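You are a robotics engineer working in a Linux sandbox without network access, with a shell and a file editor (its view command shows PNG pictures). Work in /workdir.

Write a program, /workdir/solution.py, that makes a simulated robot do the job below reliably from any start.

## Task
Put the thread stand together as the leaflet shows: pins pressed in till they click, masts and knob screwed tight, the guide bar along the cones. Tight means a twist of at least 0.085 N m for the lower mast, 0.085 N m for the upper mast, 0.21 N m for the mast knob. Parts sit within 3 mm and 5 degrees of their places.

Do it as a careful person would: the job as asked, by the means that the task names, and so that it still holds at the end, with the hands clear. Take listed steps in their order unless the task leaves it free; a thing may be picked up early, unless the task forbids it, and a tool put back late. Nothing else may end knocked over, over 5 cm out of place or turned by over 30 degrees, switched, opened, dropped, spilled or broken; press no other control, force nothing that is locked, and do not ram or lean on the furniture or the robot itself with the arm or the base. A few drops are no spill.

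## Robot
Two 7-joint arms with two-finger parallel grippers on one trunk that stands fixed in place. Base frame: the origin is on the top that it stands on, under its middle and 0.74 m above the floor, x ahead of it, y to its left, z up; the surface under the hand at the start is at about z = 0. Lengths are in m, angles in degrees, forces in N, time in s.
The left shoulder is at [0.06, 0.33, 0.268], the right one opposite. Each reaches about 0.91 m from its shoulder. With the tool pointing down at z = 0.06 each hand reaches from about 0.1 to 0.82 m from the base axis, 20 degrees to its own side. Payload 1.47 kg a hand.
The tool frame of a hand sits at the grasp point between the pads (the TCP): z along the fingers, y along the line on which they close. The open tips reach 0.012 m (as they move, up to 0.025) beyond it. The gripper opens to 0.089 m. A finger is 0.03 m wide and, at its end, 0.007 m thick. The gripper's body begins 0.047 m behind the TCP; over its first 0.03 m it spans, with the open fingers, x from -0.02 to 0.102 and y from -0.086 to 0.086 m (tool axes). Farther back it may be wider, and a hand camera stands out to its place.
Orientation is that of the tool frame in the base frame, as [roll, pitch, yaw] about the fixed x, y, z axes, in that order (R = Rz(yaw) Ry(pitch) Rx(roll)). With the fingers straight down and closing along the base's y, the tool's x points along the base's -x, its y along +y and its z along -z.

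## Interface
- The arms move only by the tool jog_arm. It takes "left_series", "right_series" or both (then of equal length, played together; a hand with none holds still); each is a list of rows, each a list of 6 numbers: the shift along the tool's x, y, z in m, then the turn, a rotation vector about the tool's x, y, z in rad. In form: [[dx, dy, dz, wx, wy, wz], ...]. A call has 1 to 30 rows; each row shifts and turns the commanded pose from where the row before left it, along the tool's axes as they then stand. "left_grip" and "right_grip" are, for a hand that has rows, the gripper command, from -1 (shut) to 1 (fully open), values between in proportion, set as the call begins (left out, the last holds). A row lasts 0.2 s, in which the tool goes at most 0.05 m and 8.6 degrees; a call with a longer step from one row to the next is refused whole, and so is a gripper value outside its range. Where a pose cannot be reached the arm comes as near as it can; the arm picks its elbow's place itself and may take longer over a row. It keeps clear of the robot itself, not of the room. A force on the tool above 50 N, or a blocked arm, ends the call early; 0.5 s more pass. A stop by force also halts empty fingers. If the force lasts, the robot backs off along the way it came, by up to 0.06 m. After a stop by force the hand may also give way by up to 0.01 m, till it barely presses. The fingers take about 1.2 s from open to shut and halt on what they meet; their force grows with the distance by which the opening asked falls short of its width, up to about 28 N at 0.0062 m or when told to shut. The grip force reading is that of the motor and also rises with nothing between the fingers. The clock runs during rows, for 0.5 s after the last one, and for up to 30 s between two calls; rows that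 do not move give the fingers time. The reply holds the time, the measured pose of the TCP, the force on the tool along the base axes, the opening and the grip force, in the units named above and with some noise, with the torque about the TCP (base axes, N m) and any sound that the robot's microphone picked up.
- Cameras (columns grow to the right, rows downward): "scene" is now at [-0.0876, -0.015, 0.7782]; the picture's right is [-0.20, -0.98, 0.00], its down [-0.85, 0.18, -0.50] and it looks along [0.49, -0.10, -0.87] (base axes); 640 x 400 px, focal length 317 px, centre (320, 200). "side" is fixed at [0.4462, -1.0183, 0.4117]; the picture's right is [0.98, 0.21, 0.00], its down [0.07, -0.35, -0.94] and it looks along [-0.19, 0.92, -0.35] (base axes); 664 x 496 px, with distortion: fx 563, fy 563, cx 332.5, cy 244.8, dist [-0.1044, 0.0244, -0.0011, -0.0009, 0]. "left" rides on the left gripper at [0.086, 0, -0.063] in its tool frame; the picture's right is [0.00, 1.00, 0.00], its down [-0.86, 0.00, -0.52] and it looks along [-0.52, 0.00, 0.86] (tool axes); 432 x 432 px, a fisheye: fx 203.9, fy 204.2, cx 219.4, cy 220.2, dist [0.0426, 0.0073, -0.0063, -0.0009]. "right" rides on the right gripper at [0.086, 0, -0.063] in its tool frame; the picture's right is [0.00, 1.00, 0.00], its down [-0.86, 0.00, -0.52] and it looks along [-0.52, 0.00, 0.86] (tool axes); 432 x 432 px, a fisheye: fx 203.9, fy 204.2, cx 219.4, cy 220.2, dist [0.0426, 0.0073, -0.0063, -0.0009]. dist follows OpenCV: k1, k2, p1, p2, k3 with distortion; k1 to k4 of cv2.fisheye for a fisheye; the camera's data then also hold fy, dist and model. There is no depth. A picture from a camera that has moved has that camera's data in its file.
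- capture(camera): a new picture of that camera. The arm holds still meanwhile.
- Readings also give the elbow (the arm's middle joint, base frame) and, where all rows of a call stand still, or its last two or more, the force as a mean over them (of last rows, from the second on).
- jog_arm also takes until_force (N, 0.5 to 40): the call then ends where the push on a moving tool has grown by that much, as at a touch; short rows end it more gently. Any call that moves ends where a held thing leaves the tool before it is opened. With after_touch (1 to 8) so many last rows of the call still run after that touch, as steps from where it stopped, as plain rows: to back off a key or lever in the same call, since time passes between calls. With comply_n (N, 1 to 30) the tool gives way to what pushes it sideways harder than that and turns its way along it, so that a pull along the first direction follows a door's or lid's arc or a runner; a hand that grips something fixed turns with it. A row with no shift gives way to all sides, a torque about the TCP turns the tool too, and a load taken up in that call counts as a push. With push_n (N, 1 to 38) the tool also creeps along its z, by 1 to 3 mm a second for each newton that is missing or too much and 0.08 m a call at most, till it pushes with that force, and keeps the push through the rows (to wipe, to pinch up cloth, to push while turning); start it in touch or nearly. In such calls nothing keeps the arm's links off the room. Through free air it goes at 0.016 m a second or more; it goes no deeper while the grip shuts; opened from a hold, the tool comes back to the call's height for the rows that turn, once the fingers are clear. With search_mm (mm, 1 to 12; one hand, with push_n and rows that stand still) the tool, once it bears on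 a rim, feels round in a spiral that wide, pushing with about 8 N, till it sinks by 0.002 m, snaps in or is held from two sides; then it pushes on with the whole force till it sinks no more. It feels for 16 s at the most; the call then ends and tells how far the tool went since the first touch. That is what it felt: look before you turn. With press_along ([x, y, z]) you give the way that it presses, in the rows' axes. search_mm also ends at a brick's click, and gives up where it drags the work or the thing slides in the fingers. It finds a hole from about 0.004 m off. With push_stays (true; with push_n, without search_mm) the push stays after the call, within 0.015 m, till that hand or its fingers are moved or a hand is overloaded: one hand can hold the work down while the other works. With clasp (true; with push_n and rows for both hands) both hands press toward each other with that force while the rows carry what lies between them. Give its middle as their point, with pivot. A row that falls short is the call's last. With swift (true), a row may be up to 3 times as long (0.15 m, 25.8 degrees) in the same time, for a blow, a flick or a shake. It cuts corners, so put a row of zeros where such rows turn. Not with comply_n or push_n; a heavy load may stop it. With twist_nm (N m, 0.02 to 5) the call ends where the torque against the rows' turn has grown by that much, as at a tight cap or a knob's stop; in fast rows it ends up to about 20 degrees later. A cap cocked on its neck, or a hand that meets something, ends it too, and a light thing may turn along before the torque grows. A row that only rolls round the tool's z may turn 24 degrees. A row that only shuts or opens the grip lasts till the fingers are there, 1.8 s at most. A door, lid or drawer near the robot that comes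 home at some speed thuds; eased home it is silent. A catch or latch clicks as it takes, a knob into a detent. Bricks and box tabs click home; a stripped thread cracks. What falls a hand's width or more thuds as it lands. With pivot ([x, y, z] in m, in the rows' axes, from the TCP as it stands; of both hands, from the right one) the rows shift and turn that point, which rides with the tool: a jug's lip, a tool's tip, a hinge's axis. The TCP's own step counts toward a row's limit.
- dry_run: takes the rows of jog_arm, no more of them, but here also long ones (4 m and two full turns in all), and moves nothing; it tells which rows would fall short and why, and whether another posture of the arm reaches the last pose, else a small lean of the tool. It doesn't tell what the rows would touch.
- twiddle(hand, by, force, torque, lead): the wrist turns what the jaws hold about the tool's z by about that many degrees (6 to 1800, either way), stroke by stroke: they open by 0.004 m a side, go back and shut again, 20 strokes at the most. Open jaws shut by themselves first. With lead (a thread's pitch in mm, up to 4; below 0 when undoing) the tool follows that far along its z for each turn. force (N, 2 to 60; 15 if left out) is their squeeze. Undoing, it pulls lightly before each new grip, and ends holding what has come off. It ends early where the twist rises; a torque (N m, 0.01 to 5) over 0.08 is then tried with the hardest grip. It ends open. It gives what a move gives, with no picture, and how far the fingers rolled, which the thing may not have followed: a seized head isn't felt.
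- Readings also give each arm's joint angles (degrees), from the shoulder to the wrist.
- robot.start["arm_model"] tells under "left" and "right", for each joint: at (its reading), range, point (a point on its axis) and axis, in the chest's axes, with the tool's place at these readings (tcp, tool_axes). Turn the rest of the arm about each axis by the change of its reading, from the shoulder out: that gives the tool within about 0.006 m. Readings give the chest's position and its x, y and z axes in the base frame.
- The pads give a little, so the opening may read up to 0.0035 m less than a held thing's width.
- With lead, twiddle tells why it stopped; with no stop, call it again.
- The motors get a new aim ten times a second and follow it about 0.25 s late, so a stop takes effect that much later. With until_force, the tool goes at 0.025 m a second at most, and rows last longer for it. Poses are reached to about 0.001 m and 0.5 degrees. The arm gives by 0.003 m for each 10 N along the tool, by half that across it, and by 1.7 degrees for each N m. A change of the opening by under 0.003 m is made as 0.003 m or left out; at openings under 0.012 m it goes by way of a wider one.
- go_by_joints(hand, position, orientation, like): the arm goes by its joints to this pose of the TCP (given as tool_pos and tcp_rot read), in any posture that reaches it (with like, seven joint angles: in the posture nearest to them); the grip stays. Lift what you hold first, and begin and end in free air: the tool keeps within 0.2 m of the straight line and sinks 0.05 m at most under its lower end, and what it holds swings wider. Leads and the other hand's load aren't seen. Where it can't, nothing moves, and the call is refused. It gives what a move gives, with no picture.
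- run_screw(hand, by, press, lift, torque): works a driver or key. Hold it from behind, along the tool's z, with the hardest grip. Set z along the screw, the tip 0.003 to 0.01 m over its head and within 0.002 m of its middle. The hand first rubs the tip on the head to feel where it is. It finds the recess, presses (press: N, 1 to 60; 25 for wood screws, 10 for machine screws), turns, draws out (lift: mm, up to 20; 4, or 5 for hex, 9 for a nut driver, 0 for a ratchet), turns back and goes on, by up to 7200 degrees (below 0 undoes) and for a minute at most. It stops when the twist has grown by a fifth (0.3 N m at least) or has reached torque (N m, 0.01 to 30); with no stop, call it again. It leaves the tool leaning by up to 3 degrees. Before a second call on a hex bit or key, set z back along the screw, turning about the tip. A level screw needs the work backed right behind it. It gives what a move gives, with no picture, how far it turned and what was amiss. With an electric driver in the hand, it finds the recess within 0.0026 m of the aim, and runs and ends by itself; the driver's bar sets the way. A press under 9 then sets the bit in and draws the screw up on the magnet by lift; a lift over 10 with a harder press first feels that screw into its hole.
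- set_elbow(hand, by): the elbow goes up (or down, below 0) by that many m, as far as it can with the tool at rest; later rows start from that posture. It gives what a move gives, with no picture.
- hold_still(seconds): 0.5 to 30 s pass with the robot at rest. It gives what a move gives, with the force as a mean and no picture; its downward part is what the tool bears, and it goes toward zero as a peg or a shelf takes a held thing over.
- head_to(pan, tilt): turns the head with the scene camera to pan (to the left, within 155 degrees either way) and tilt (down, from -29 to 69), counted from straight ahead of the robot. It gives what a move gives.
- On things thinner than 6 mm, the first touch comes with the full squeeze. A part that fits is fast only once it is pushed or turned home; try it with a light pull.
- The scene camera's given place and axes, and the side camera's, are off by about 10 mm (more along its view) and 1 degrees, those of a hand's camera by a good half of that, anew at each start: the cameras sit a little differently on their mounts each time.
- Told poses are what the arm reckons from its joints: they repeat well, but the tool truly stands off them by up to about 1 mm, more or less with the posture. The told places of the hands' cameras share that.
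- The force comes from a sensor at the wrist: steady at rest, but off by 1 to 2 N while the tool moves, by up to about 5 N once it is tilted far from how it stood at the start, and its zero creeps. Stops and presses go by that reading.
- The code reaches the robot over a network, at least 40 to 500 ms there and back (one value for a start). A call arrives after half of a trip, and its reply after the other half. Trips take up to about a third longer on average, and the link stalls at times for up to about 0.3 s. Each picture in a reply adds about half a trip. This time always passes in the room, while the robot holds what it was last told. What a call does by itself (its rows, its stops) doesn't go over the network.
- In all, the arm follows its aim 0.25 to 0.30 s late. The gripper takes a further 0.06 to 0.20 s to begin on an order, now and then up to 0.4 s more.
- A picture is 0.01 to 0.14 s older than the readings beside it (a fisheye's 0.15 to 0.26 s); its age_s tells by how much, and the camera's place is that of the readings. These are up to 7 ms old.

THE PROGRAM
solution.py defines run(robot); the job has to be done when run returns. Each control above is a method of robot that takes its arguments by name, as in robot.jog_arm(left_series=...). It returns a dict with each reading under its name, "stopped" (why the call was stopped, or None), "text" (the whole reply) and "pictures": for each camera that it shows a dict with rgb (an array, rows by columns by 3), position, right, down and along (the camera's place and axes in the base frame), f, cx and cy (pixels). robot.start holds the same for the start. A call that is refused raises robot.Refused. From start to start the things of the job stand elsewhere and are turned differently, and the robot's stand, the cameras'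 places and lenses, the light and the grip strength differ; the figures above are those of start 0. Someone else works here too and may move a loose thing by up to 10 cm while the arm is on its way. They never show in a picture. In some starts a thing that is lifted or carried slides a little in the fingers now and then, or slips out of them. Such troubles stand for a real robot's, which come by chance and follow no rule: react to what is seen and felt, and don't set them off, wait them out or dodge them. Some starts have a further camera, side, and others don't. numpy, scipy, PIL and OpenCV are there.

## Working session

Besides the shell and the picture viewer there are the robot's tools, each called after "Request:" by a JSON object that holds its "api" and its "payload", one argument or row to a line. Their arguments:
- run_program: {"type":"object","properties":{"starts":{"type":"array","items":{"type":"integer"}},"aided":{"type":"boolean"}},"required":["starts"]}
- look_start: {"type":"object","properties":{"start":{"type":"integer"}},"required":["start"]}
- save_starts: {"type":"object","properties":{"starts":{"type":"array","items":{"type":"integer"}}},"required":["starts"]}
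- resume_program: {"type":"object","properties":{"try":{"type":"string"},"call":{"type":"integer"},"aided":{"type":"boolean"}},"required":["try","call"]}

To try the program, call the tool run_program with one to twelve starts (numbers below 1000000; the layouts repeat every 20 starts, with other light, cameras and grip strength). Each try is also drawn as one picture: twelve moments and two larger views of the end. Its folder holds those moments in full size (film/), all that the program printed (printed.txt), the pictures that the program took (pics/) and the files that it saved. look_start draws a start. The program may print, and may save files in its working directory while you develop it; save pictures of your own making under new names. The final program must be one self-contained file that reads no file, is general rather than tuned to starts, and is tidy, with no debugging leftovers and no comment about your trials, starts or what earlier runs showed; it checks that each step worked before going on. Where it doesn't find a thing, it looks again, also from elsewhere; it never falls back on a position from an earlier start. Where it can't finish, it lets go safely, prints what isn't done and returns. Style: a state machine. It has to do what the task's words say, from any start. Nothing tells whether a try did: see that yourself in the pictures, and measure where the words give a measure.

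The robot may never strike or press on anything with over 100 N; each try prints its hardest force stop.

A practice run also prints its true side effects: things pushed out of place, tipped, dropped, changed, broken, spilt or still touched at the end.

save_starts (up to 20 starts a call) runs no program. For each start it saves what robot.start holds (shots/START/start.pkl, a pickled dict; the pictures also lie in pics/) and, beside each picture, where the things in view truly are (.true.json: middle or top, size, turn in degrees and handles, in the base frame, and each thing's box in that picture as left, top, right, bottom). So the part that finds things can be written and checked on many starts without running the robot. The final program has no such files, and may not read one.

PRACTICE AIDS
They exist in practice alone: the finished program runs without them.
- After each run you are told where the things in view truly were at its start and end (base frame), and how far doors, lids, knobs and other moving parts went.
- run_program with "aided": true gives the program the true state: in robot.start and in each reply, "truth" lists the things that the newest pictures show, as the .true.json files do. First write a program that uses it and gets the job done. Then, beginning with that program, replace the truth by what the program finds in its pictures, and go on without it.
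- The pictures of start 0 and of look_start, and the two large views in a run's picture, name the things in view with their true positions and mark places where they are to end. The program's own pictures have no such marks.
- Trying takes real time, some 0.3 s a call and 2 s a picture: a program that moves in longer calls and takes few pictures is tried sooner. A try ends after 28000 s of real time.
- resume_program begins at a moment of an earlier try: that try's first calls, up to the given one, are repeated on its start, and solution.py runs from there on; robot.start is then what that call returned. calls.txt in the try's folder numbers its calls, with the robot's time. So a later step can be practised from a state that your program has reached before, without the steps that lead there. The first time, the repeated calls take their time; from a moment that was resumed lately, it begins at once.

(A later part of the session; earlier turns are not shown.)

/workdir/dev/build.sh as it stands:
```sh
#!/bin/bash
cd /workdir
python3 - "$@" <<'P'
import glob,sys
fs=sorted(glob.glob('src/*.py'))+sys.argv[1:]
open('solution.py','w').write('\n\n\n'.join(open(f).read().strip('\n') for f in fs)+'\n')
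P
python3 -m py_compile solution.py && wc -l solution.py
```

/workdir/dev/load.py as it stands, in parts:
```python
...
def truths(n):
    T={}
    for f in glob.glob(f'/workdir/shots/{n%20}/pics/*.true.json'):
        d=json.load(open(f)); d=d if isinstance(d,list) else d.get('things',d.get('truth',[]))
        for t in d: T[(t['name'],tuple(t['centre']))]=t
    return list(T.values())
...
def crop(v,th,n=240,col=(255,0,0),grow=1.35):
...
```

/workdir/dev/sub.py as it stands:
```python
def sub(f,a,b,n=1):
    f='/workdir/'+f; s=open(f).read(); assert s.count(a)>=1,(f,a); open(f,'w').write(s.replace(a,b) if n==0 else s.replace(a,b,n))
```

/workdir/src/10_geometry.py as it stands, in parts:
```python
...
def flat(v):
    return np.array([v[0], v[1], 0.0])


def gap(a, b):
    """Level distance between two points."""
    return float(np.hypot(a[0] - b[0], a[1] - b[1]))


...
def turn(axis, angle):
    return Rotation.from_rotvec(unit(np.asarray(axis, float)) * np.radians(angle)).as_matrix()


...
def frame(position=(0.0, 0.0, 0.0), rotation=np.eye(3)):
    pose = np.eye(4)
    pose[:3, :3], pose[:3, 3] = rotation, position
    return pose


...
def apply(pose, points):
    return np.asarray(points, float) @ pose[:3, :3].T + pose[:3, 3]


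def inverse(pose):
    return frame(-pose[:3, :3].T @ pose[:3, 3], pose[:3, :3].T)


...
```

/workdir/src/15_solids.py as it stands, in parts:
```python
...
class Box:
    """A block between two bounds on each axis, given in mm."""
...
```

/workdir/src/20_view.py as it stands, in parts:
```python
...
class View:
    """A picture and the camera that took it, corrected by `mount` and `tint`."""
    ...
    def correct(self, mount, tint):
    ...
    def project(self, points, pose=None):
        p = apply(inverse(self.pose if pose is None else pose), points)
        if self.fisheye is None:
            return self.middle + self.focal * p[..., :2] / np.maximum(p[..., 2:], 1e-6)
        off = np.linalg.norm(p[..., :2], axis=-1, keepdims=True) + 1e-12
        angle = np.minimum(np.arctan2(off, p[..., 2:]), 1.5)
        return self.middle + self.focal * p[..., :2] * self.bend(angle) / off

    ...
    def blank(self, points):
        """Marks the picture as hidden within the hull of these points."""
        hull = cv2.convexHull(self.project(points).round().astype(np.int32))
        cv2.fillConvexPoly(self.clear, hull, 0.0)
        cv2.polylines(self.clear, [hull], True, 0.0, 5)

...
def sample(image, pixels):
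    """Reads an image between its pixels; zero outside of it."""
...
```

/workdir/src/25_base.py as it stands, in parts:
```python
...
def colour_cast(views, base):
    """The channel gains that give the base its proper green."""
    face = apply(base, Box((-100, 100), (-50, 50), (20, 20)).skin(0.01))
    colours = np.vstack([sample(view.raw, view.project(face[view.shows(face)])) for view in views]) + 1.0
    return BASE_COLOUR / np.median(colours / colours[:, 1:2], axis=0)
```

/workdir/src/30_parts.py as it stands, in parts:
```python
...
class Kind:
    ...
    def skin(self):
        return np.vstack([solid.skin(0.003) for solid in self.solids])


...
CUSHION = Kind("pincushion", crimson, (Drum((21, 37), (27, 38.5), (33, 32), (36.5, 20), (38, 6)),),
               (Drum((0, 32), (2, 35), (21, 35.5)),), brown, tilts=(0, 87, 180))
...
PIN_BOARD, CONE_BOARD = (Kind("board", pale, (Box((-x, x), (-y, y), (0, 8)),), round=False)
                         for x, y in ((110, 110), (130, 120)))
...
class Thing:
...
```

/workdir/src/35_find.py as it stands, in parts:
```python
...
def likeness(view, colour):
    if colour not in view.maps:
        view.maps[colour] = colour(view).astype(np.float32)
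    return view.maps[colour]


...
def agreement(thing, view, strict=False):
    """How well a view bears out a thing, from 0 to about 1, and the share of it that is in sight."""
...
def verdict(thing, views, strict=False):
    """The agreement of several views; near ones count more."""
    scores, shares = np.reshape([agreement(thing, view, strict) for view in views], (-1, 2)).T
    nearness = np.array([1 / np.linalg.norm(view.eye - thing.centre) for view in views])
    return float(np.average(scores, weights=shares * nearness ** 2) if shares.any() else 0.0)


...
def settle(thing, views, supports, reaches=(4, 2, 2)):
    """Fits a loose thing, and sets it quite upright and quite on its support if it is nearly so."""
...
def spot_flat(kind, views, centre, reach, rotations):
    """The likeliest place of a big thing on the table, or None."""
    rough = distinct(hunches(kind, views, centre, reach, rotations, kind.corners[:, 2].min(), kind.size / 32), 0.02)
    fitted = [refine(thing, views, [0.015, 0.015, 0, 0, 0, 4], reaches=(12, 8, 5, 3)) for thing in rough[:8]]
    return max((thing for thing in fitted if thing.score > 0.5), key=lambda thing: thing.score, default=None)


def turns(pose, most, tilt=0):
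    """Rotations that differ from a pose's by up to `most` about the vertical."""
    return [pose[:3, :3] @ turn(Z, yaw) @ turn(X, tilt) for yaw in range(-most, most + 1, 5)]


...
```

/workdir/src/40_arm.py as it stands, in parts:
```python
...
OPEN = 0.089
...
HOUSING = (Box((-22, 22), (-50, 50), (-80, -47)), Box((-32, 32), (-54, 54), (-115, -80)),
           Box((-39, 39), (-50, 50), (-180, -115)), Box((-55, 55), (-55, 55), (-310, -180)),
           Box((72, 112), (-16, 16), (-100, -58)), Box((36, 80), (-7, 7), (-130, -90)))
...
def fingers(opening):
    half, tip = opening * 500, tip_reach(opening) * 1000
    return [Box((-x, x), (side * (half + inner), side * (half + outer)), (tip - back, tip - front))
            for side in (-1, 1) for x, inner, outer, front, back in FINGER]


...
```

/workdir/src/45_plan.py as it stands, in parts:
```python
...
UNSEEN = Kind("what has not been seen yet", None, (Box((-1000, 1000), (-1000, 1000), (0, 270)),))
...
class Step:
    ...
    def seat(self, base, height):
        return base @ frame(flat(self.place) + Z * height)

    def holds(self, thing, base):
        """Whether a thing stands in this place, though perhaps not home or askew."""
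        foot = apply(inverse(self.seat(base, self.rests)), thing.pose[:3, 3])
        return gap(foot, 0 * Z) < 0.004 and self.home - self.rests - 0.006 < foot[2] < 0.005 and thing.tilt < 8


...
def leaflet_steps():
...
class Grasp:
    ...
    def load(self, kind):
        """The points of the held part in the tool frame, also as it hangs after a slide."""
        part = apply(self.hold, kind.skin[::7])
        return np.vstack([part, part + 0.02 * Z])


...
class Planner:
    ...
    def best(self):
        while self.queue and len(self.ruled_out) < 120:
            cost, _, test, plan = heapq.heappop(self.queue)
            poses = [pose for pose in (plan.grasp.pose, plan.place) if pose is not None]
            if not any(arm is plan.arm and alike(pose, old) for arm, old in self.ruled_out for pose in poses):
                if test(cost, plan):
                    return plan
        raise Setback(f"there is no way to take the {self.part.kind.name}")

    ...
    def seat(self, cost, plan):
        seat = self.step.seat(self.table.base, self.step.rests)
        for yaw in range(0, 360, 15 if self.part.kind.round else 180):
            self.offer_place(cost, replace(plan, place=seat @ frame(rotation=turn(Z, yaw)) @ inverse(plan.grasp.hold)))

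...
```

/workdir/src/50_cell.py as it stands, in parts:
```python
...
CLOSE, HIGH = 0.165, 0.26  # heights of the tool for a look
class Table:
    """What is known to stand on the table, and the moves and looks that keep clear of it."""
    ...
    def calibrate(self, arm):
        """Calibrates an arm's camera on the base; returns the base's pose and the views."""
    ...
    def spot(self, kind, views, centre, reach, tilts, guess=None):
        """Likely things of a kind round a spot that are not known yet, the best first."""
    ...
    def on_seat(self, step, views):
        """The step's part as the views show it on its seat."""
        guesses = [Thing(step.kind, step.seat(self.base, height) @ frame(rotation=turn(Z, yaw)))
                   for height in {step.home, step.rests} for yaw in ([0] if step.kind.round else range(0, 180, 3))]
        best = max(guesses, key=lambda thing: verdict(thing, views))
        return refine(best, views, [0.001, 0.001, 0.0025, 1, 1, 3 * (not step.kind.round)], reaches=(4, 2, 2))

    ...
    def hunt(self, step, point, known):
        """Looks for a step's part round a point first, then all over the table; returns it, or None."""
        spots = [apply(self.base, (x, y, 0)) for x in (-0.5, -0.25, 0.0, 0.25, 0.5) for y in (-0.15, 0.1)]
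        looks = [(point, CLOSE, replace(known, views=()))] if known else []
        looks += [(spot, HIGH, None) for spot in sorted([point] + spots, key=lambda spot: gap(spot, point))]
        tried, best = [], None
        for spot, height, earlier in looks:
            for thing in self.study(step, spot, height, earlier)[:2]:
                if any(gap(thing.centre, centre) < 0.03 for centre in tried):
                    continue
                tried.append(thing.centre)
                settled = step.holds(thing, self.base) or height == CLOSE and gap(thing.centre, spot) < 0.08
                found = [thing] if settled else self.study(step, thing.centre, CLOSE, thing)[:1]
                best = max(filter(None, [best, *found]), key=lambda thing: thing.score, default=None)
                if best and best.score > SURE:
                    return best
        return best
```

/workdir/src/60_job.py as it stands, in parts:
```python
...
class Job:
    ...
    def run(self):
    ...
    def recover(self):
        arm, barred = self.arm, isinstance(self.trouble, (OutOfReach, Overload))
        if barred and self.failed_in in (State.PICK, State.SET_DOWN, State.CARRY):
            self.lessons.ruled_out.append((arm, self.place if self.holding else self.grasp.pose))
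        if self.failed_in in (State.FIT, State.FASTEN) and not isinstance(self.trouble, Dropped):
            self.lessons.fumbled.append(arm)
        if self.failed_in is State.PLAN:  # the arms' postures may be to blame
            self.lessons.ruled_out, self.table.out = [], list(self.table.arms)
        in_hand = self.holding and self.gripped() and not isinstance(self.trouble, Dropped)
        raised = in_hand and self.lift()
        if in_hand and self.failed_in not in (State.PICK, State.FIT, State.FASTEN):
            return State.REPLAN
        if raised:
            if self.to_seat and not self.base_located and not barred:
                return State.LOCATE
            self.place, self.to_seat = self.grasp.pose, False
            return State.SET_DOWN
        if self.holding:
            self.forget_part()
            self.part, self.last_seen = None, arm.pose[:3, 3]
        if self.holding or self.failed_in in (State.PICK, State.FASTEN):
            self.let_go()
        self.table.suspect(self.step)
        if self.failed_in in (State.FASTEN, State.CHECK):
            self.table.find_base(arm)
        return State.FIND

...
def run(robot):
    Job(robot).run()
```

```bash
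cd /workdir && cat src/35_find.py; sed -n 1,125p src/30_parts.py
```

```text
# ---------------------------------------------------------------- finding things

def likeness(view, colour):
    if colour not in view.maps:
        view.maps[colour] = colour(view).astype(np.float32)
    return view.maps[colour]


def patches(thing, view, coloured):
    """For each colour of a thing: where the view shows it, and which points of the outline bound it."""
    for colour, bounds in ((thing.colour, coloured), (thing.kind.trim_colour, ~coloured)):
        if colour and bounds.any():
            yield likeness(view, colour), bounds


def outline(thing, view):
    """The thing's visible edges in its own frame: points, tangents, and which bound its colour."""
    kind, eye = thing.kind, apply(inverse(thing.pose), view.eye)
    march = np.linspace(-0.06, 0.06, 81)
    edges = []
    for solid in kind.solids:
        points, tangents = rim(solid.corners, eye)
        rays = points[:, None] + march[:, None] * unit(eye - points)[:, None]
        free, coloured = np.ones(len(points), bool), np.full(len(points), solid in kind.body)
        for other in set(kind.solids) - {solid}:
            alike = solid in kind.body and other in kind.body
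            free &= other.distance(rays[:, alike | (march >= 0)]).min(axis=1) > 2e-4
            if kind.trim_colour:  # the other colour may cover what lies just within the edge
                within = 0.003 * unit(solid.corners.mean(axis=0) - points)
                coloured ^= other.distance(rays[:, march > 0.004] + within[:, None]).min(axis=1) < 0
        edges.append((points[free], tangents[free], coloured[free]))
    return tuple(map(np.concatenate, zip(*edges)))


def facing_spots(thing, view):
    """For each spot that faces the camera: the image in which it stands out, and its rim."""
    eye = apply(inverse(thing.pose), view.eye)
    for spot in thing.kind.spots:
        disc = Drum((spot.z, spot.width)).corners + flat(spot.at) / 1000
        if spot.side * unit(eye - disc[0])[2] > 0.4:
            yield -getattr(view, spot.channel), *rim(disc, eye)


def snugness(thing, view, points, tangents, strength):
    """How exactly the edges follow an outline once that is shifted and swollen a little."""
    edge = trace(view, view.colours, thing.pose, points, tangents, 3, 1e-6)
    offsets, moves, snug = edge.misfit(thing.pose), np.c_[edge.outward, np.ones(len(points))], 1.0
    for _ in range(2):
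        pull = moves.T * strength * snug
        move = np.linalg.solve(pull @ moves + 0.075 * len(points) * np.eye(3), pull @ offsets)
        snug = np.exp(-((offsets - moves @ move) / 0.65) ** 2)
    return snug


def agreement(thing, view, strict=False):
    """How well a view bears out a thing, from 0 to about 1, and the share of it that is in sight."""
    def across(image, points, tangents, reach):
        pixels, outward = normals(view, apply(thing.pose, points), tangents @ thing.pose[:3, :3].T)
        seen = sample(view.clear, pixels + 3 * outward) * sample(view.clear, pixels - 3 * outward) > 0.99
        sideways = outward[:, ::-1] * [1, -1]
        return [sample(image, pixels + step) for step in
                (-reach * outward, reach * outward, -reach * sideways, reach * sideways)] + [seen]

    kind = thing.kind
    points, tangents, coloured = outline(thing, view)
    inner, outer, before, behind, seen = across(view.colours, points, tangents, 1.5)
    if seen.mean() < (0.3 if strict else 0.08) or not (kind.trim_colour or (seen & coloured).any()):
        return 0.0, 0.0
    change = np.linalg.norm(inner - outer, axis=1) - np.linalg.norm(before - behind, axis=1)
    edges, weight = ramp(change / (inner[:, 2] + outer[:, 2] + 1.0), 0.0, 0.12) * seen, seen * 1.0
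    if strict:
        edges *= snugness(thing, view, points, tangents, edges)
    if kind.thin:  # its ends tell a rod from any other straight edge
        flank = (np.abs(tangents[:, 2]) > 0.9) & (np.abs(np.hypot(*points[:, :2].T) - kind.girth / 2) < 0.001)
        weight[flank] /= 4
    marks = [np.average(edges, weights=weight)]
    depth = max(2.2, 0.09 * view.focal[0] * min(kind.girth, 0.03) / np.linalg.norm(view.eye - thing.centre))
    for image, bounds in patches(thing, view, coloured):
        inner, outer = across(image, points, tangents, depth)[:2]
        if (seen & bounds).any():
            marks.append(0.02 + 0.98 * np.average(inner * (1.0 - 0.7 * outer), weights=weight * bounds))
    spots = [across(*spot, 1.5) for spot in facing_spots(thing, view)]
    spots = [ramp(inner - outer, 0.0, 0.1)[shown].mean() for inner, outer, _, _, shown in spots if shown.any()]
    factor = 0.6 + 0.52 * np.mean(spots) if spots else 1.0
    return float(factor * np.prod(marks) ** (1 / len(marks))), float(seen.mean())


def verdict(thing, views, strict=False):
    """The agreement of several views; near ones count more."""
    scores, shares = np.reshape([agreement(thing, view, strict) for view in views], (-1, 2)).T
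    nearness = np.array([1 / np.linalg.norm(view.eye - thing.centre) for view in views])
    return float(np.average(scores, weights=shares * nearness ** 2) if shares.any() else 0.0)


def refine(thing, views, spread, axes=np.eye(3), reaches=(8, 4, 2, 2)):
    """Fits a thing's outline to the views; `spread` is its freedom along and about `axes`."""
    start, centre = thing.pose, thing.centre
    about = frame(centre, axes)
    spread = np.r_[spread[:3], np.radians(spread[3:]), 1.0] + 1e-6
    guess = np.zeros(7)
    thing = Thing(thing.kind, start, views=tuple(views))

    def posed(v):
        return about @ twisted(v[:6]) @ inverse(about) @ start

    for reach in reaches:
        traces = []
        for view in (view for view in views if view.shows(apply(thing.pose, thing.kind.corners)).any()):
            points, tangents, coloured = outline(thing, view)
            if reach > 4:
                traces += [trace(view, image, thing.pose, points[bounds], tangents[bounds], reach, 0.2)
                           for image, bounds in patches(thing, view, coloured)]
            else:
                traces.append(trace(view, view.colours, thing.pose, points, tangents, reach, 5.0))
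                traces += [trace(view, image, thing.pose, *edge, reach, 0.05)
                           for image, *edge in facing_spots(thing, view)]
        if not traces:
            break
        guess = solve(lambda v: np.concatenate([t.misfit(posed(v), swell=v[6]) for t in traces]) * min(1, 3 / reach),
                      guess, spread)
        thing.pose = posed(guess)
    thing.score = verdict(thing, views)
    return thing


def hunches(kind, views, centre, reach, rotations, level, cell):
    """Rough poses round a spot of the table at which the views show a patch of the kind's colour."""
    grid = np.stack(np.meshgrid(*[np.arange(c - reach, c + reach, cell) for c in centre[:2]], [0.0]), -1)[:, :, 0]
    colours = list(filter(None, (Thing(kind, frame(rotation=rotations[0])).colour, kind.trim_colour)))
    images = [np.max([likeness(view, colour) for colour in colours], axis=0) for view in views]
    layers, found = {}, []

    def layer(offset):
        z = round(offset[2] / 0.01)
        if z not in layers:
            total, weight = 0.0, 1.0
            for view, image in zip(views, images):
                pixels = view.project(grid + Z * z * 0.01)
                share = sample(view.clear, pixels) / np.sum((grid - view.eye) ** 2, axis=-1)
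                total, weight = total + share * sample(image, pixels), weight + share
            layers[z] = (total / weight).astype(np.float32)
        return cv2.warpAffine(layers[z], np.c_[np.eye(2), -offset[:2] / cell], grid.shape[1::-1])

    body = np.vstack([solid.corners for solid in (kind.solids if kind.trim_colour else kind.body)])
    for rotation in rotations:
        pose = frame(-rotation @ kind.middle, rotation)
        pose[2, 3] += level - Thing(kind, pose).bottom
        corners = apply(pose, body)
        points, tangents = rim(corners, 10 * Z, kind.size / 60)
        outward = np.cross(Z, tangents)
        core = np.linspace(body.min(axis=0), body.max(axis=0), 12)[1:-1] * (Z if kind.round else X + Z)
        inner = np.vstack([points[::2] - 0.004 * outward[::2], apply(pose, core)])
        outer = points + 0.007 * outward
        votes = np.mean([layer(p) for p in inner], axis=0) - np.mean([layer(p) for p in outer], axis=0)
        peaks = (votes == cv2.dilate(votes, np.ones((7, 7)))) & (votes > 0.08)
        found += [Thing(kind, shifted(pose, p), float(vote)) for p, vote in zip(grid[peaks], votes[peaks])]
    return sorted(found, key=lambda thing: -thing.score)


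def distinct(things, distance, angle=181.0):
    """Drops things that nearly repeat a better one."""
    kept = []
    for thing in sorted(things, key=lambda t: -t.score):
        if not any(gap(thing.centre, other.centre) < distance
                   and between(thing.pose[:3, 2], other.pose[:3, 2]) < angle for other in kept):
            kept.append(thing)
    return kept


def settle(thing, views, supports, reaches=(4, 2, 2)):
    """Fits a loose thing, and sets it quite upright and quite on its support if it is nearly so."""
    kind = thing.kind
    if kind.round:
        give = 1.0 if kind.thin and thing.tilt < 30 else 12.0
        thing = refine(thing, views, [0.006, 0.006, 0.005, give, give, 10.0], reaches=reaches)
    else:
        thing = refine(thing, views, [0.008, 0.006, 0.005, 0.0, 2.0, 10.0], thing.pose[:3, :3], reaches)
    rotation, upright = thing.pose[:3, :3], thing.tilt < (1.5 if kind is BAR else 5.0 if kind.size > 0.03 else 9.0)
    if upright:
        rotation = swing(rotation[:, 2], Z) @ rotation
    pose = frame(thing.centre, rotation) @ frame(-kind.middle)
    lifts = [sunk(apply(pose, kind.skin), supports)] + [kind.perch - pose[2, 3]] * (upright and kind.perch > 0)
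    lift = min(lifts, key=abs)
    if abs(lift) < 0.004 or upright and -0.0065 < lift < 0.012:
        spin = 0.0 if upright and kind.round else 3.0
        thing = refine(Thing(kind, shifted(pose, lift * Z)), views, [0.003, 0.003, 0, 0, 0, spin], reaches=(2, 2))
    odd = min(abs(thing.tilt - tilt) for tilt in kind.tilts) > 20
    doubt = 0.02 * (thing.tilt > 25) + 0.06 * odd + ramp(lift, 0.004, 0.05) + 0.08 * ramp(-lift, 0.004, 0.01)
    thing.score = verdict(thing, views, strict=True) - doubt
    return thing


def lengthwise(thing, views):
    """The best pose of a long thing when it is slid along itself or turned end for end."""
    kind = thing.kind
    along, flips = (Z, (0, 180)) if kind.round else (X, (0,))
    guesses = [Thing(kind, thing.pose @ frame(kind.middle + along * slide, turn(X, flip)) @ frame(-kind.middle))
               for slide, flip in itertools.product(np.linspace(-0.4, 0.4, 25) * kind.size, flips)]
    return max(guesses, key=lambda guess: verdict(guess, views, strict=True))


def search(kind, views, centre, reach, level, tilts, free):
    """Rough poses of things of a kind round a spot, the likeliest first; `free` tells where one could be."""
    for tilt in tilts:
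        yaws = range(0, 360 if kind.round else 180, 6 if kind.thin or kind is BAR else 15)
        rotations = [turn(Z, yaw) @ turn(X, tilt) for yaw in ([0] if kind.round and tilt % 180 == 0 else yaws)]
        rough = hunches(kind, views, centre, reach, rotations, level, 0.002 if kind.thin and not tilt else 0.004)
        yield from distinct(list(filter(free, rough[:400])), 0.012 if kind.thin else 0.02, 40)[:16 if kind.thin else 9]


def spot_flat(kind, views, centre, reach, rotations):
    """The likeliest place of a big thing on the table, or None."""
    rough = distinct(hunches(kind, views, centre, reach, rotations, kind.corners[:, 2].min(), kind.size / 32), 0.02)
    fitted = [refine(thing, views, [0.015, 0.015, 0, 0, 0, 4], reaches=(12, 8, 5, 3)) for thing in rough[:8]]
    return max((thing for thing in fitted if thing.score > 0.5), key=lambda thing: thing.score, default=None)


def turns(pose, most, tilt=0):
    """Rotations that differ from a pose's by up to `most` about the vertical."""
    return [pose[:3, :3] @ turn(Z, yaw) @ turn(X, tilt) for yaw in range(-most, most + 1, 5)]


def in_fingers(expected, tool, view):
    """A held thing as the hand camera shows it, for it may have slid or, if it is long, swung."""
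    ways = (tool[:3, 2], -Z)[:1 + (between(tool[:3, 2], -Z) > 5)]
    poses = [shifted(expected.pose, way * length) for way in ways for length in np.arange(-0.004, 0.04, 0.002)]
    if not expected.kind.round:
        poses += [turned_about(tool @ frame(0.018 * Z), Y, angle) @ expected.pose for angle in range(-30, 31)]
    slipped = max((Thing(expected.kind, pose) for pose in poses),
                  key=lambda thing: verdict(thing, [view]) - 3 * np.linalg.norm(thing.centre - expected.centre))
    kept, slipped = (refine(thing, [view], [0.0015, 0.0003, 0.003, 0.2, 1.5, 0.2], tool[:3, :3], (3, 2, 2))
                     for thing in (expected, slipped))
    return max(kept, slipped,
               key=lambda thing: thing.score + verdict(thing, [view], strict=True) + 0.15 * (thing is kept))
# ---------------------------------------------------------------- the parts and their looks

def ramp(value, none, full):
    return np.clip((value - none) / (full - none), 0.0, 1.0)


def white(view):
    return (ramp(view.yellowness, 0.28, 0.14) * ramp(view.warmth, -0.09, -0.04) * ramp(view.warmth, 0.35, 0.25)
            * ramp(view.light, 4.1, 4.6))


def steel(view):
    """Steel that stands mirrors the table, only duller or greyer."""
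    duller = view.usual(view.light, 61, 40.0) - view.light
    greyer = view.usual(view.yellowness, 61, 200.0) - view.yellowness
    plain = ramp(view.yellowness, 0.85, 0.65) * ramp(view.yellowness, -0.2, -0.1) * ramp(view.warmth, 0.55, 0.4)
    over_base = ramp(view.usual(view.warmth, 81, 100.0), -0.02, -0.07) * ramp(view.warmth, -0.06, 0.0)
    stands_out = np.max([ramp(duller, 0.02, 0.2), ramp(greyer, 0.04, 0.16), over_base], axis=0)
    return stands_out * plain * ramp(duller, 1.7, 1.2)


def grey(view):
    """Steel that lies mirrors the ceiling."""
    return (ramp(view.yellowness - 0.8 * view.warmth, 0.2, 0.1) * ramp(view.yellowness, -0.2, -0.1)
            * ramp(view.warmth, 0.35, 0.2))


def dark(view):
    return ramp(view.usual(view.light, 121, 40.0) - view.light, 0.25, 0.7)


def black(view):
    return dark(view) * ramp(view.yellowness, 0.5, 0.3) * ramp(np.abs(view.warmth - 0.12), 0.35, 0.2)


def brown(view):
    return dark(view) * ramp(view.warmth, 0.3, 0.48) * ramp(view.warmth - view.yellowness, 0.7, 0.35)


def crimson(view):
    return ramp(view.warmth - view.yellowness, 0.1, 0.55) * ramp(view.warmth, 1.9, 1.5)


def green(view):
    return ramp(view.warmth, 0.06, -0.04) * ramp(view.yellowness, 0.0, 0.06)


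def pale(view):
    return ramp(view.usual(view.warmth, 201, 300.0) - view.warmth, -0.06, 0.06) * ramp(view.warmth, -0.08, -0.04)


def red(view):
    return ramp(view.warmth, 0.6, 1.2) * ramp(view.yellowness, -0.1, -0.02)


def yellow(view):
    return ramp(view.yellowness - 3 * view.warmth, 0.05, 0.35) * ramp(view.yellowness, 0.5, 0.8)


def blue(view):
    return ramp(view.yellowness, -0.05, -0.3) * ramp(view.warmth, 0.05, -0.1)


def brass(view):
    return ramp(view.yellowness - view.warmth, 0.3, 0.52) * ramp(view.warmth, 0.15, 0.28)


@dataclass
class Spot:
    """A disc on a thing, in mm, within which a channel of the picture is lower than round it."""
    z: float
    width: float
    at: tuple = (0, 0)
    side: int = 1
    channel: str = "light"


@dataclass(eq=False)
class Kind:
    """A sort of thing.  Its frame has z along its axis and the origin under its foot."""
    name: str
    colour: callable
    body: tuple  # solids that have this colour
    trim: tuple = ()  # its other solids
    trim_colour: callable = None
    spots: tuple = ()
    tilts: tuple = (0, 90)  # of its axis, in the ways it can rest
    perch: float = 0.0  # its height in its rack, if it has one
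    round: bool = True

    def __post_init__(self):
        self.solids = self.body + self.trim
        self.corners = np.vstack([solid.corners for solid in self.solids])
        self.middle = (self.corners.min(axis=0) + self.corners.max(axis=0)) / 2
        self.lies_at = min(self.tilts, key=lambda tilt: abs(tilt - 90))
        self.thin = self.colour in (steel, brass)
        self.girth = float(np.ptp(self.body[0].corners[:, 1]))
        self.size = float(np.linalg.norm(self.corners - self.middle, axis=1).max())

    @cached_property
    def skin(self):
        return np.vstack([solid.skin(0.003) for solid in self.solids])


def cone_kind(colour):
    return Kind(f"{colour.__name__} cone", colour, (Drum((10, 51), (13, 55.5), (86, 40.5), (91, 27)),),
                (Drum((0, 47), (10, 45)), Drum((91, 27.5), (99, 26))),
                spots=(Spot(99, 19), Spot(0, 40, side=-1)), tilts=(0, 60, 95))


PIN_COLLAR = 0.015  # the height of finger tips that rest on it
PITCH = 0.001  # of the threads
CONE_PLAY = 0.0024  # how far a cone can shift from the middle of its holder
PIN = Kind("pin", steel, (Drum((0, 8), (80, 8), (85, 3)), Drum((12, 16), (14, 16))),
           spots=(Spot(14, 16, channel="yellowness"),), tilts=(0, 94), perch=0.010)
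HOLDER = Kind("holder", white, (Drum((0, 49), (4, 49)), Drum((4, 41), (35.5, 34.5))),
              spots=(Spot(35.5, 9), Spot(0, 9, side=-1)), tilts=(0, 102, 180))
CUSHION = Kind("pincushion", crimson, (Drum((21, 37), (27, 38.5), (33, 32), (36.5, 20), (38, 6)),),
               (Drum((0, 32), (2, 35), (21, 35.5)),), brown, tilts=(0, 87, 180))
LOWER_MAST = Kind("lower mast", steel, (Drum((0, 16), (100, 16)), Drum((100, 6), (118, 6))),
                  spots=(Spot(100, 16, channel="yellowness"),))
UPPER_MAST = Kind("upper mast", brass, (Drum((0, 16), (85, 16)),), (Drum((85, 6), (103, 6)),))
CONES = tuple(map(cone_kind, (red, yellow, blue)))
BAR = Kind("guide bar", white, (Box((-105, 105), (-10, 10), (0, 8)),),
           spots=tuple(Spot(8, 6, (x, 0)) for x in (-90, -30, 0, 30, 90)), tilts=(0,), perch=0.018, round=False)
```

```bash
cd /workdir && git -C /workdir status >/dev/null 2>&1; mv dev/mont.py dev/callpics.py; ls dev/__pycache__ 2>/dev/null; cat > dev/mont.py <<'E'
import numpy as np,cv2
def mont(ims,n,path='/tmp/m.png'):
    ims=list(ims)
    while len(ims)%n: ims.append(ims[0]*0)
    cv2.imwrite(path,np.vstack([np.hstack(ims[i:i+n]) for i in range(0,len(ims),n)])[...,::-1])
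E
sed -n 1,62p src/50_cell.py; sed -n 1,37p src/20_view.py; grep -n "def colour_cast" -A16 src/25_base.py
```

```text
# ---------------------------------------------------------------- the table and the moves over it

LIKELY, SURE = 0.33, 0.43  # strict scores at which a thing may be there, and at which the search for it ends
THERE = 0.4  # the plain score that bears out a thing where it is expected
CLOSE, HIGH = 0.165, 0.26  # heights of the tool for a look


class Table:
    """What is known to stand on the table, and the moves and looks that keep clear of it."""

    def __init__(self, robot):
        self.robot = robot
        readings = dict(robot.start)
        self.arms = [Arm(robot, name, readings) for name in ("right", "left")]
        self.out = list(self.arms)  # the arms that are not parked
        self.robot_parts = [Thing(COLUMN, frame(arm.foot)) for arm in self.arms] + [Thing(POST, np.eye(4))]
        self.base = np.eye(4)
        self.leaflet = Thing(UNSEEN, np.eye(4))
        self.boards, self.racks, self.loose, self.fitted = [], [], [], []
        self.missed = []  # sightings at which the fingers found nothing
        self.suspected = []  # parts that may or may not be on their seats
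        self.first_views = []  # from before anything was moved

    @property
    def supports(self):
        return [Thing(SLAB, self.base)] + self.boards

    def obstacles(self, but=None):
        things = ([self.leaflet, Thing(STAND, self.base)] + self.robot_parts + self.racks + self.loose + self.fitted
                  + self.suspected)
        return [thing for thing in things if thing is not but]

    def suspect(self, step):
        self.suspected.append(Thing(step.kind if step.kind.round else SWEEP, step.seat(self.base, step.meets)))

    def lay_bys(self, part):
        """(cost, point) for some level spots between the robot and the leaflet with room for a part."""
        obstacles, patch = self.obstacles(but=part), np.vstack([Drum.RING * (part.kind.size + 0.008), 0 * Z])
        spots = []
        for x, y in itertools.product(np.arange(-0.38, 0.39, 0.02), np.arange(-0.12, 0.21, 0.02)):
            spot = apply(self.base, (x, y, 0.0))
            levels = ground(spot + patch, self.supports)
            if spot[0] > 0.12 and np.ptp(levels) == 0 and levels[0] < BASE_TOP:
                spot[2] = levels[0]
                room = clearance(spot[None] + 0.01 * Z, obstacles, 0.2) - part.kind.size
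                ease = min(abs(gap(spot, arm.foot) - 0.34) for arm in self.arms)
                if room > 0.015:
                    spots.append((2 - 20 * min(room, 0.1) + 6 * ease + gap(spot, part.centre), spot))
        kept = []
        for cost, spot in sorted(spots, key=lambda entry: entry[0]):
            if all(gap(spot, other) > 0.08 for _, other in kept):
                kept.append((cost, spot))
        return kept[:4]

    # -- moving

    def in_the_way(self, but):
        """The obstacles that the robot does not avoid by itself."""
        return [thing for thing in self.obstacles(but) if thing not in self.robot_parts]

    def allows(self, arm, goals, but=None):
        """Whether an arm can go through these goals with its forearm clear of everything."""
# ---------------------------------------------------------------- pictures

class View:
    """A picture and the camera that took it, corrected by `mount` and `tint`."""

    def __init__(self, picture, mount=np.eye(4), tint=1.0):
        axes = np.column_stack([picture[key] for key in ("right", "down", "along")])
        self.told = frame(picture["position"], Rotation.from_matrix(axes).as_matrix())
        self.focal = np.array([picture["f"], picture.get("fy", picture["f"])])
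        self.middle = np.array([picture["cx"], picture["cy"]])
        self.fisheye = picture["dist"] if picture.get("model") == "fisheye" else None
        self.raw = picture["rgb"]
        self.clear = np.zeros(self.raw.shape[:2], np.float32)
        self.clear[3:-3, 3:-3] = 1.0
        if self.fisheye is not None:
            rows, columns = np.indices(self.clear.shape)
            self.clear *= np.hypot(columns - self.middle[0], rows - self.middle[1]) < 1.13 * self.focal[0]
        self.correct(mount, tint)

    def correct(self, mount, tint):
        self.pose = self.told @ mount
        self.eye = self.pose[:3, 3]
        rgb = cv2.GaussianBlur((self.raw * tint).astype(np.float32), (0, 0), 0.7)
        red, green, blue = np.log(rgb + 6.0).transpose(2, 0, 1)
        self.warmth, self.yellowness, self.light = red - green, green - blue, (red + green) / 2
        self.colours = rgb @ np.array([[1, 0, 0.2], [-1, 1, 0.2], [0, -1, 0.1]], np.float32)
        self.maps = {}

    def bend(self, angle):
        return angle * np.polyval([*self.fisheye[::-1], 1.0], angle ** 2)

    def project(self, points, pose=None):
        p = apply(inverse(self.pose if pose is None else pose), points)
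        if self.fisheye is None:
            return self.middle + self.focal * p[..., :2] / np.maximum(p[..., 2:], 1e-6)
        off = np.linalg.norm(p[..., :2], axis=-1, keepdims=True) + 1e-12
        angle = np.minimum(np.arctan2(off, p[..., 2:]), 1.5)
74:def colour_cast(views, base):
75-    """The channel gains that give the base its proper green."""
76-    face = apply(base, Box((-100, 100), (-50, 50), (20, 20)).skin(0.01))
77-    colours = np.vstack([sample(view.raw, view.project(face[view.shows(face)])) for view in views]) + 1.0
78-    return BASE_COLOUR / np.median(colours / colours[:, 1:2], axis=0)
```

```bash
cd /workdir && cat > dev/fin.py <<'E'
exec(open('/workdir/dev/load.py').read())
from PIL import Image
def final_run(run):
    """(table, {call: view}) of a final-build try"""
    f=sorted(glob.glob(f'/workdir/runs/{run}/pics/*.png'),key=lambda p:int(p.split('/')[-1].split('_')[0]))
    f=[p for p in f if not p.split('/')[-1].startswith('000_')]
    C=[int(l.split()[0]) for l in open(f'/workdir/runs/{run}/calls.txt') if l.split()[3]=='capture']
    n=int(run.split('start')[1]); T=truths(n); b=[t for t in T if t['name']=='thread stand base'][0]
    base=frame(flat(np.array(b['centre'])),turn(Z,b['yaw']+180))
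    cam=frame([.086,0,-.063],Rotation.from_matrix(np.column_stack([[0,1,0],[-.855,0,-.518],[-.518,0,.855]])).as_matrix())
    V={}
    for c,p in zip(C,f):
        d=json.load(open(p[:-3]+'json')); d['rgb']=np.array(Image.open(p).convert('RGB')); v=View(d); v.cam=p.split('_')[-1][:-4]
        if v.cam=='scene': continue
        v.tool=v.told@inverse(cam)
        for box in fingers(OPEN)+[HOUSING[0],Box((-22,22),(-70,70),(-80,-50))]: v.blank(apply(v.tool,box.skin(0.02)))
        V[c]=v
    for side in ('right','left'):
        mine=[v for v in V.values() if v.cam==side]
        B,m,share=calibrate(mine[:4],base); t=colour_cast(mine[:4],B)
        for v in mine: v.correct(m,t)
    class R: start=pickle.load(open(f'/workdir/shots/{n%20}/start.pkl','rb'))
    tb=Table(R); tb.base=B
    views=list(V.values())[:18]; tb.first_views=views
    for side,board in ((1,PIN_BOARD),(-1,CONE_BOARD)):
        centre=apply(B,(0.3*side,-0.03,0)); nearest=sorted(views,key=lambda v:gap(v.eye,centre))[:7]
        tb.boards+=filter(None,[spot_flat(board,nearest,centre,0.25,turns(B,10))])
    tb.leaflet=Thing(UNSEEN,frame([5,5,0]))
    return tb,V,T
E
cat > /tmp/c.py <<'E'
exec(open('/workdir/dev/fin.py').read())
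tb,V,T=final_run('037_start133')
t=[t for t in T if 'cushion' in t['name']][0]; c=np.array(t['centre'])
K=sorted(V); ims=[]
centre=apply(tb.base,(0.3,-0.03,0)); sets=[sorted(tb.first_views,key=lambda v:gap(v.eye,centre))[:7]]
L=[k for k in K if 236<k<375]
near=sorted(L,key=lambda k:np.linalg.norm(V[k].eye-c))[:6]; print(near)
sets+=[[V[k] for k in sorted(near)[:3]],[V[k] for k in sorted(near)[3:]]]
for vs in sets:
    th=settle(Thing(CUSHION,frame(c-CUSHION.middle)),vs,tb.supports,(8,4,2,2))
    print('set',(th.centre-c)*1000,th.tilt,round(th.score,2),round(verdict(th,vs),2),[(np.round((x.centre-c)*1000),round(x.tilt),round(x.score,2)) for x in tb.spot(CUSHION,vs,c,.2,CUSHION.tilts)])
    for v in vs[:3]:
        print('  ',np.round(agreement(th,v),2),np.round(agreement(th,v,True),2))
        ims.append(crop(v,th,200))
        raw=v.raw; v.raw=np.dstack([likeness(v,crimson),likeness(v,brown),0*v.light])*255; ims.append(crop(v,th,200,(0,0,255))); v.raw=raw
mont(ims,6)
E
python /tmp/c.py
```

```text
[251, 302, 317, 243, 290, 269]
set [ 0.4  -0.12 -0.  ] 0.00011459665254114654 0.8 0.94 [(array([ 0., -0., -0.]), 0, np.float64(0.8))]
   [0.94 1.  ] [0.81 1.  ]
   [0.95 1.  ] [0.81 1.  ]
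   [0.93 1.  ] [0.79 1.  ]
set [-1.81 -0.64  0.  ] 0.00011459665254114654 0.71 0.91 [(array([-1., -5.,  8.]), 2, np.float64(0.83))]
   [0.99 1.  ] [0.88 1.  ]
   [0. 0.] [0. 0.]
   [0.76 0.54] [0.44 0.54]
set [-0.23 -1.12 -0.  ] 0.00011459665254114654 0.74 0.9 [(array([-0., -1., -0.]), 0, np.float64(0.73))]
   [0.74 0.77] [0.56 0.77]
   [0.95 1.  ] [0.74 1.  ]
   [0.96 1.  ] [0.86 1.  ]
```

View /tmp/m.png

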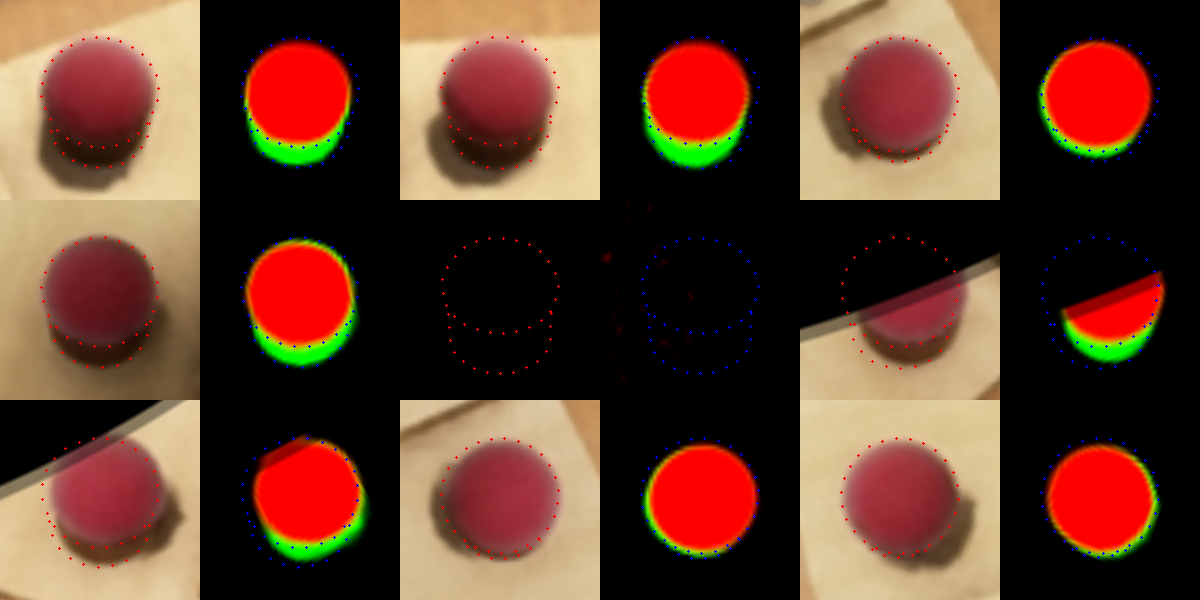

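```bash
cd /workdir && sed -n 28,66p src/45_plan.py; cat > /tmp/c.py <<'E'
exec(open('/workdir/dev/fin.py').read())
tb,V,T=final_run('037_start133')
S=leaflet_steps(); st=S[5]
for s in S[:5]: tb.fitted.append(Thing(s.kind,s.seat(tb.base,s.home)))
K=[k for k in sorted(V) if 233<k<375]; ims=[]
for ks in [K[:1],K[1:4],K[4:7],K[7:10],K[10:13],K[-3:]]:
    vs=[V[k] for k in ks]; th=tb.on_seat(st,vs)
    print(ks,(inverse(st.seat(tb.base,st.home))@th.pose)[:3,3]*1000,round(th.tilt),round(th.score,2),round(verdict(th,vs,True),2),st.holds(th,tb.base))
    for v in vs:
        print('  ',v.cam,np.round(agreement(th,v),2),np.round(agreement(th,v,True),2))
        if len(ims)<18:
            ims.append(crop(v,th,200))
            raw=v.raw; v.raw=np.dstack([likeness(v,white)]*3)*255; ims.append(crop(v,th,200,(0,0,255))); v.raw=raw
            px=v.project(th.centre[None]); print('     w,y,l',[np.round(sample(getattr(v,c),px),2) for c in ('warmth','yellowness','light')])
mont(ims,6)
E
python /tmp/c.py
```

```text
    name: str
    kind: Kind
    place: np.ndarray  # in the base's frame
    meets: float  # where the part first meets what takes it
    rests: float  # where it rests once it is put on
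    home: float  # where it ends, after pressing or screwing
    grips: list  # (x, z) in mm: points of the part for the middle of the pads
    torque: float = 0.0  # the least twist that counts as tight
    rolled: float = 0.0  # how far it has been screwed since it was put on
    part: Thing = None  # once the step is done

    @property
    def needs_force(self):
        return self.home < self.rests

    @property
    def most_lean(self):
        """How far the tool may lean on the part while it fastens it."""
        return 25 if self.kind is PIN else 10

    @property
    def slack(self):
        """How much higher than expected the part may seem to rest; a mast can slide in the fingers unseen."""
        return 0.04 if self.kind.thin else min(0.005, 0.6 * (self.meets - self.rests))

    def seat(self, base, height):
        return base @ frame(flat(self.place) + Z * height)

    def holds(self, thing, base):
        """Whether a thing stands in this place, though perhaps not home or askew."""
        foot = apply(inverse(self.seat(base, self.rests)), thing.pose[:3, 3])
        return gap(foot, 0 * Z) < 0.004 and self.home - self.rests - 0.006 < foot[2] < 0.005 and thing.tilt < 8


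def skew(thing, base):
    """The least turn that would set a long thing along the base."""
    return 0.0 if thing.kind.round else wrap(2 * (bearing(base[:3, 0]) - bearing(thing.pose[:3, 0]))) / 2


[234] [0.6  0.47 0.93] 0 0.38 0.35 True
   left [0.38 1.  ] [0.35 1.  ]
     w,y,l [array([0.07], dtype=float32), array([0.1], dtype=float32), array([5.23], dtype=float32)]
[237, 240, 243] [-0.15  0.7   2.3 ] 0 0.69 0.62 True
   left [0.87 1.  ] [0.82 1.  ]
     w,y,l [array([0.03], dtype=float32), array([0.06], dtype=float32), array([5.39], dtype=float32)]
   left [0.34 1.  ] [0.24 1.  ]
     w,y,l [array([0.04], dtype=float32), array([0.09], dtype=float32), array([5.3], dtype=float32)]
   left [0.93 1.  ] [0.84 1.  ]
     w,y,l [array([0.01], dtype=float32), array([0.05], dtype=float32), array([5.43], dtype=float32)]
[248, 251, 254] [-0.31  1.3   0.9 ] 0 0.55 0.43 True
   right [0.35 1.  ] [0.24 1.  ]
     w,y,l [array([0.19], dtype=float32), array([0.16], dtype=float32), array([4.22], dtype=float32)]
   right [0.44 1.  ] [0.29 1.  ]
     w,y,l [array([0.2], dtype=float32), array([0.17], dtype=float32), array([4.19], dtype=float32)]
   right [0.86 1.  ] [0.75 1.  ]
     w,y,l [array([0.13], dtype=float32), array([0.11], dtype=float32), array([4.74], dtype=float32)]
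[257, 260, 263] [-0.16  1.37 -0.11] 1 0.73 0.59 True
   right [1.04 1.  ] [0.95 1.  ]
     w,y,l [array([0.1], dtype=float32), array([0.09], dtype=float32), array([5.05], dtype=float32)]
   right [0.54 1.  ] [0.41 1.  ]
     w,y,l [array([0.2], dtype=float32), array([0.17], dtype=float32), array([4.19], dtype=float32)]
   right [0.6 1. ] [0.41 1.  ]
[266, 269, 272] [-1.28  1.79  1.14] 0 0.75 0.67 True
   right [0.41 1.  ] [0.33 1.  ]
   right [0.95 1.  ] [0.9 1. ]
   right [1.01 1.  ] [0.9 1. ]
[367, 370, 373] [-0.16 -0.32  0.16] 0 0.56 0.46 True
   left [0. 0.] [0. 0.]
   left [0.56 1.  ] [0.46 1.  ]
   left [0. 0.] [0. 0.]
```

View /tmp/m.png

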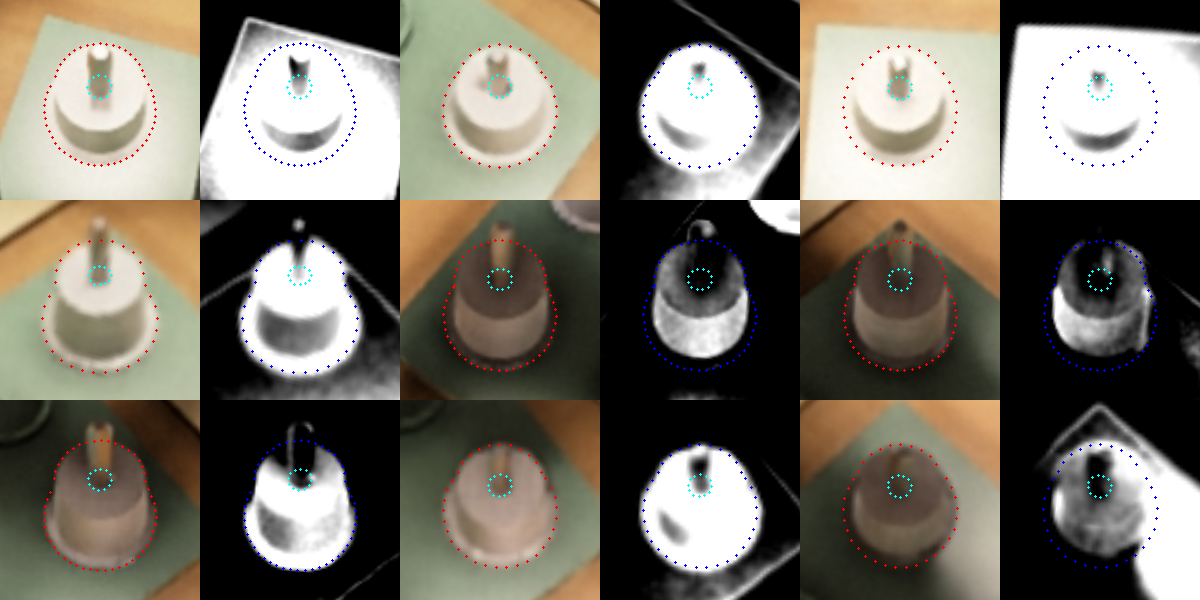

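```bash
cd /workdir && cat > /tmp/t.py <<'E'
exec(open('dev/sub.py').read())
sub('src/50_cell.py','''                if any(gap(thing.centre, centre) < 0.03 for centre in tried):
                    continue
                tried.append(thing.centre)
                settled = step.holds(thing, self.base) or height == CLOSE and gap(thing.centre, spot) < 0.08
''','''                seated = step.holds(thing, self.base)
                if not seated and any(gap(thing.centre, centre) < 0.03 for centre in tried):
                    continue
                tried.append(thing.centre)
                settled = seated or height == CLOSE and gap(thing.centre, spot) < 0.08
''')
sub('src/45_plan.py','len(self.ruled_out) < 120','len(self.ruled_out) < 250')
sub('src/60_job.py','''        arm, barred = self.arm, isinstance(self.trouble, (OutOfReach, Overload))
''','''        print(f"Setback with the {self.step.name}: {self.trouble}")
        arm, barred = self.arm, isinstance(self.trouble, (OutOfReach, Overload))
''')
E
python /tmp/t.py && dev/build.sh
```

```text
2049 solution.py
```

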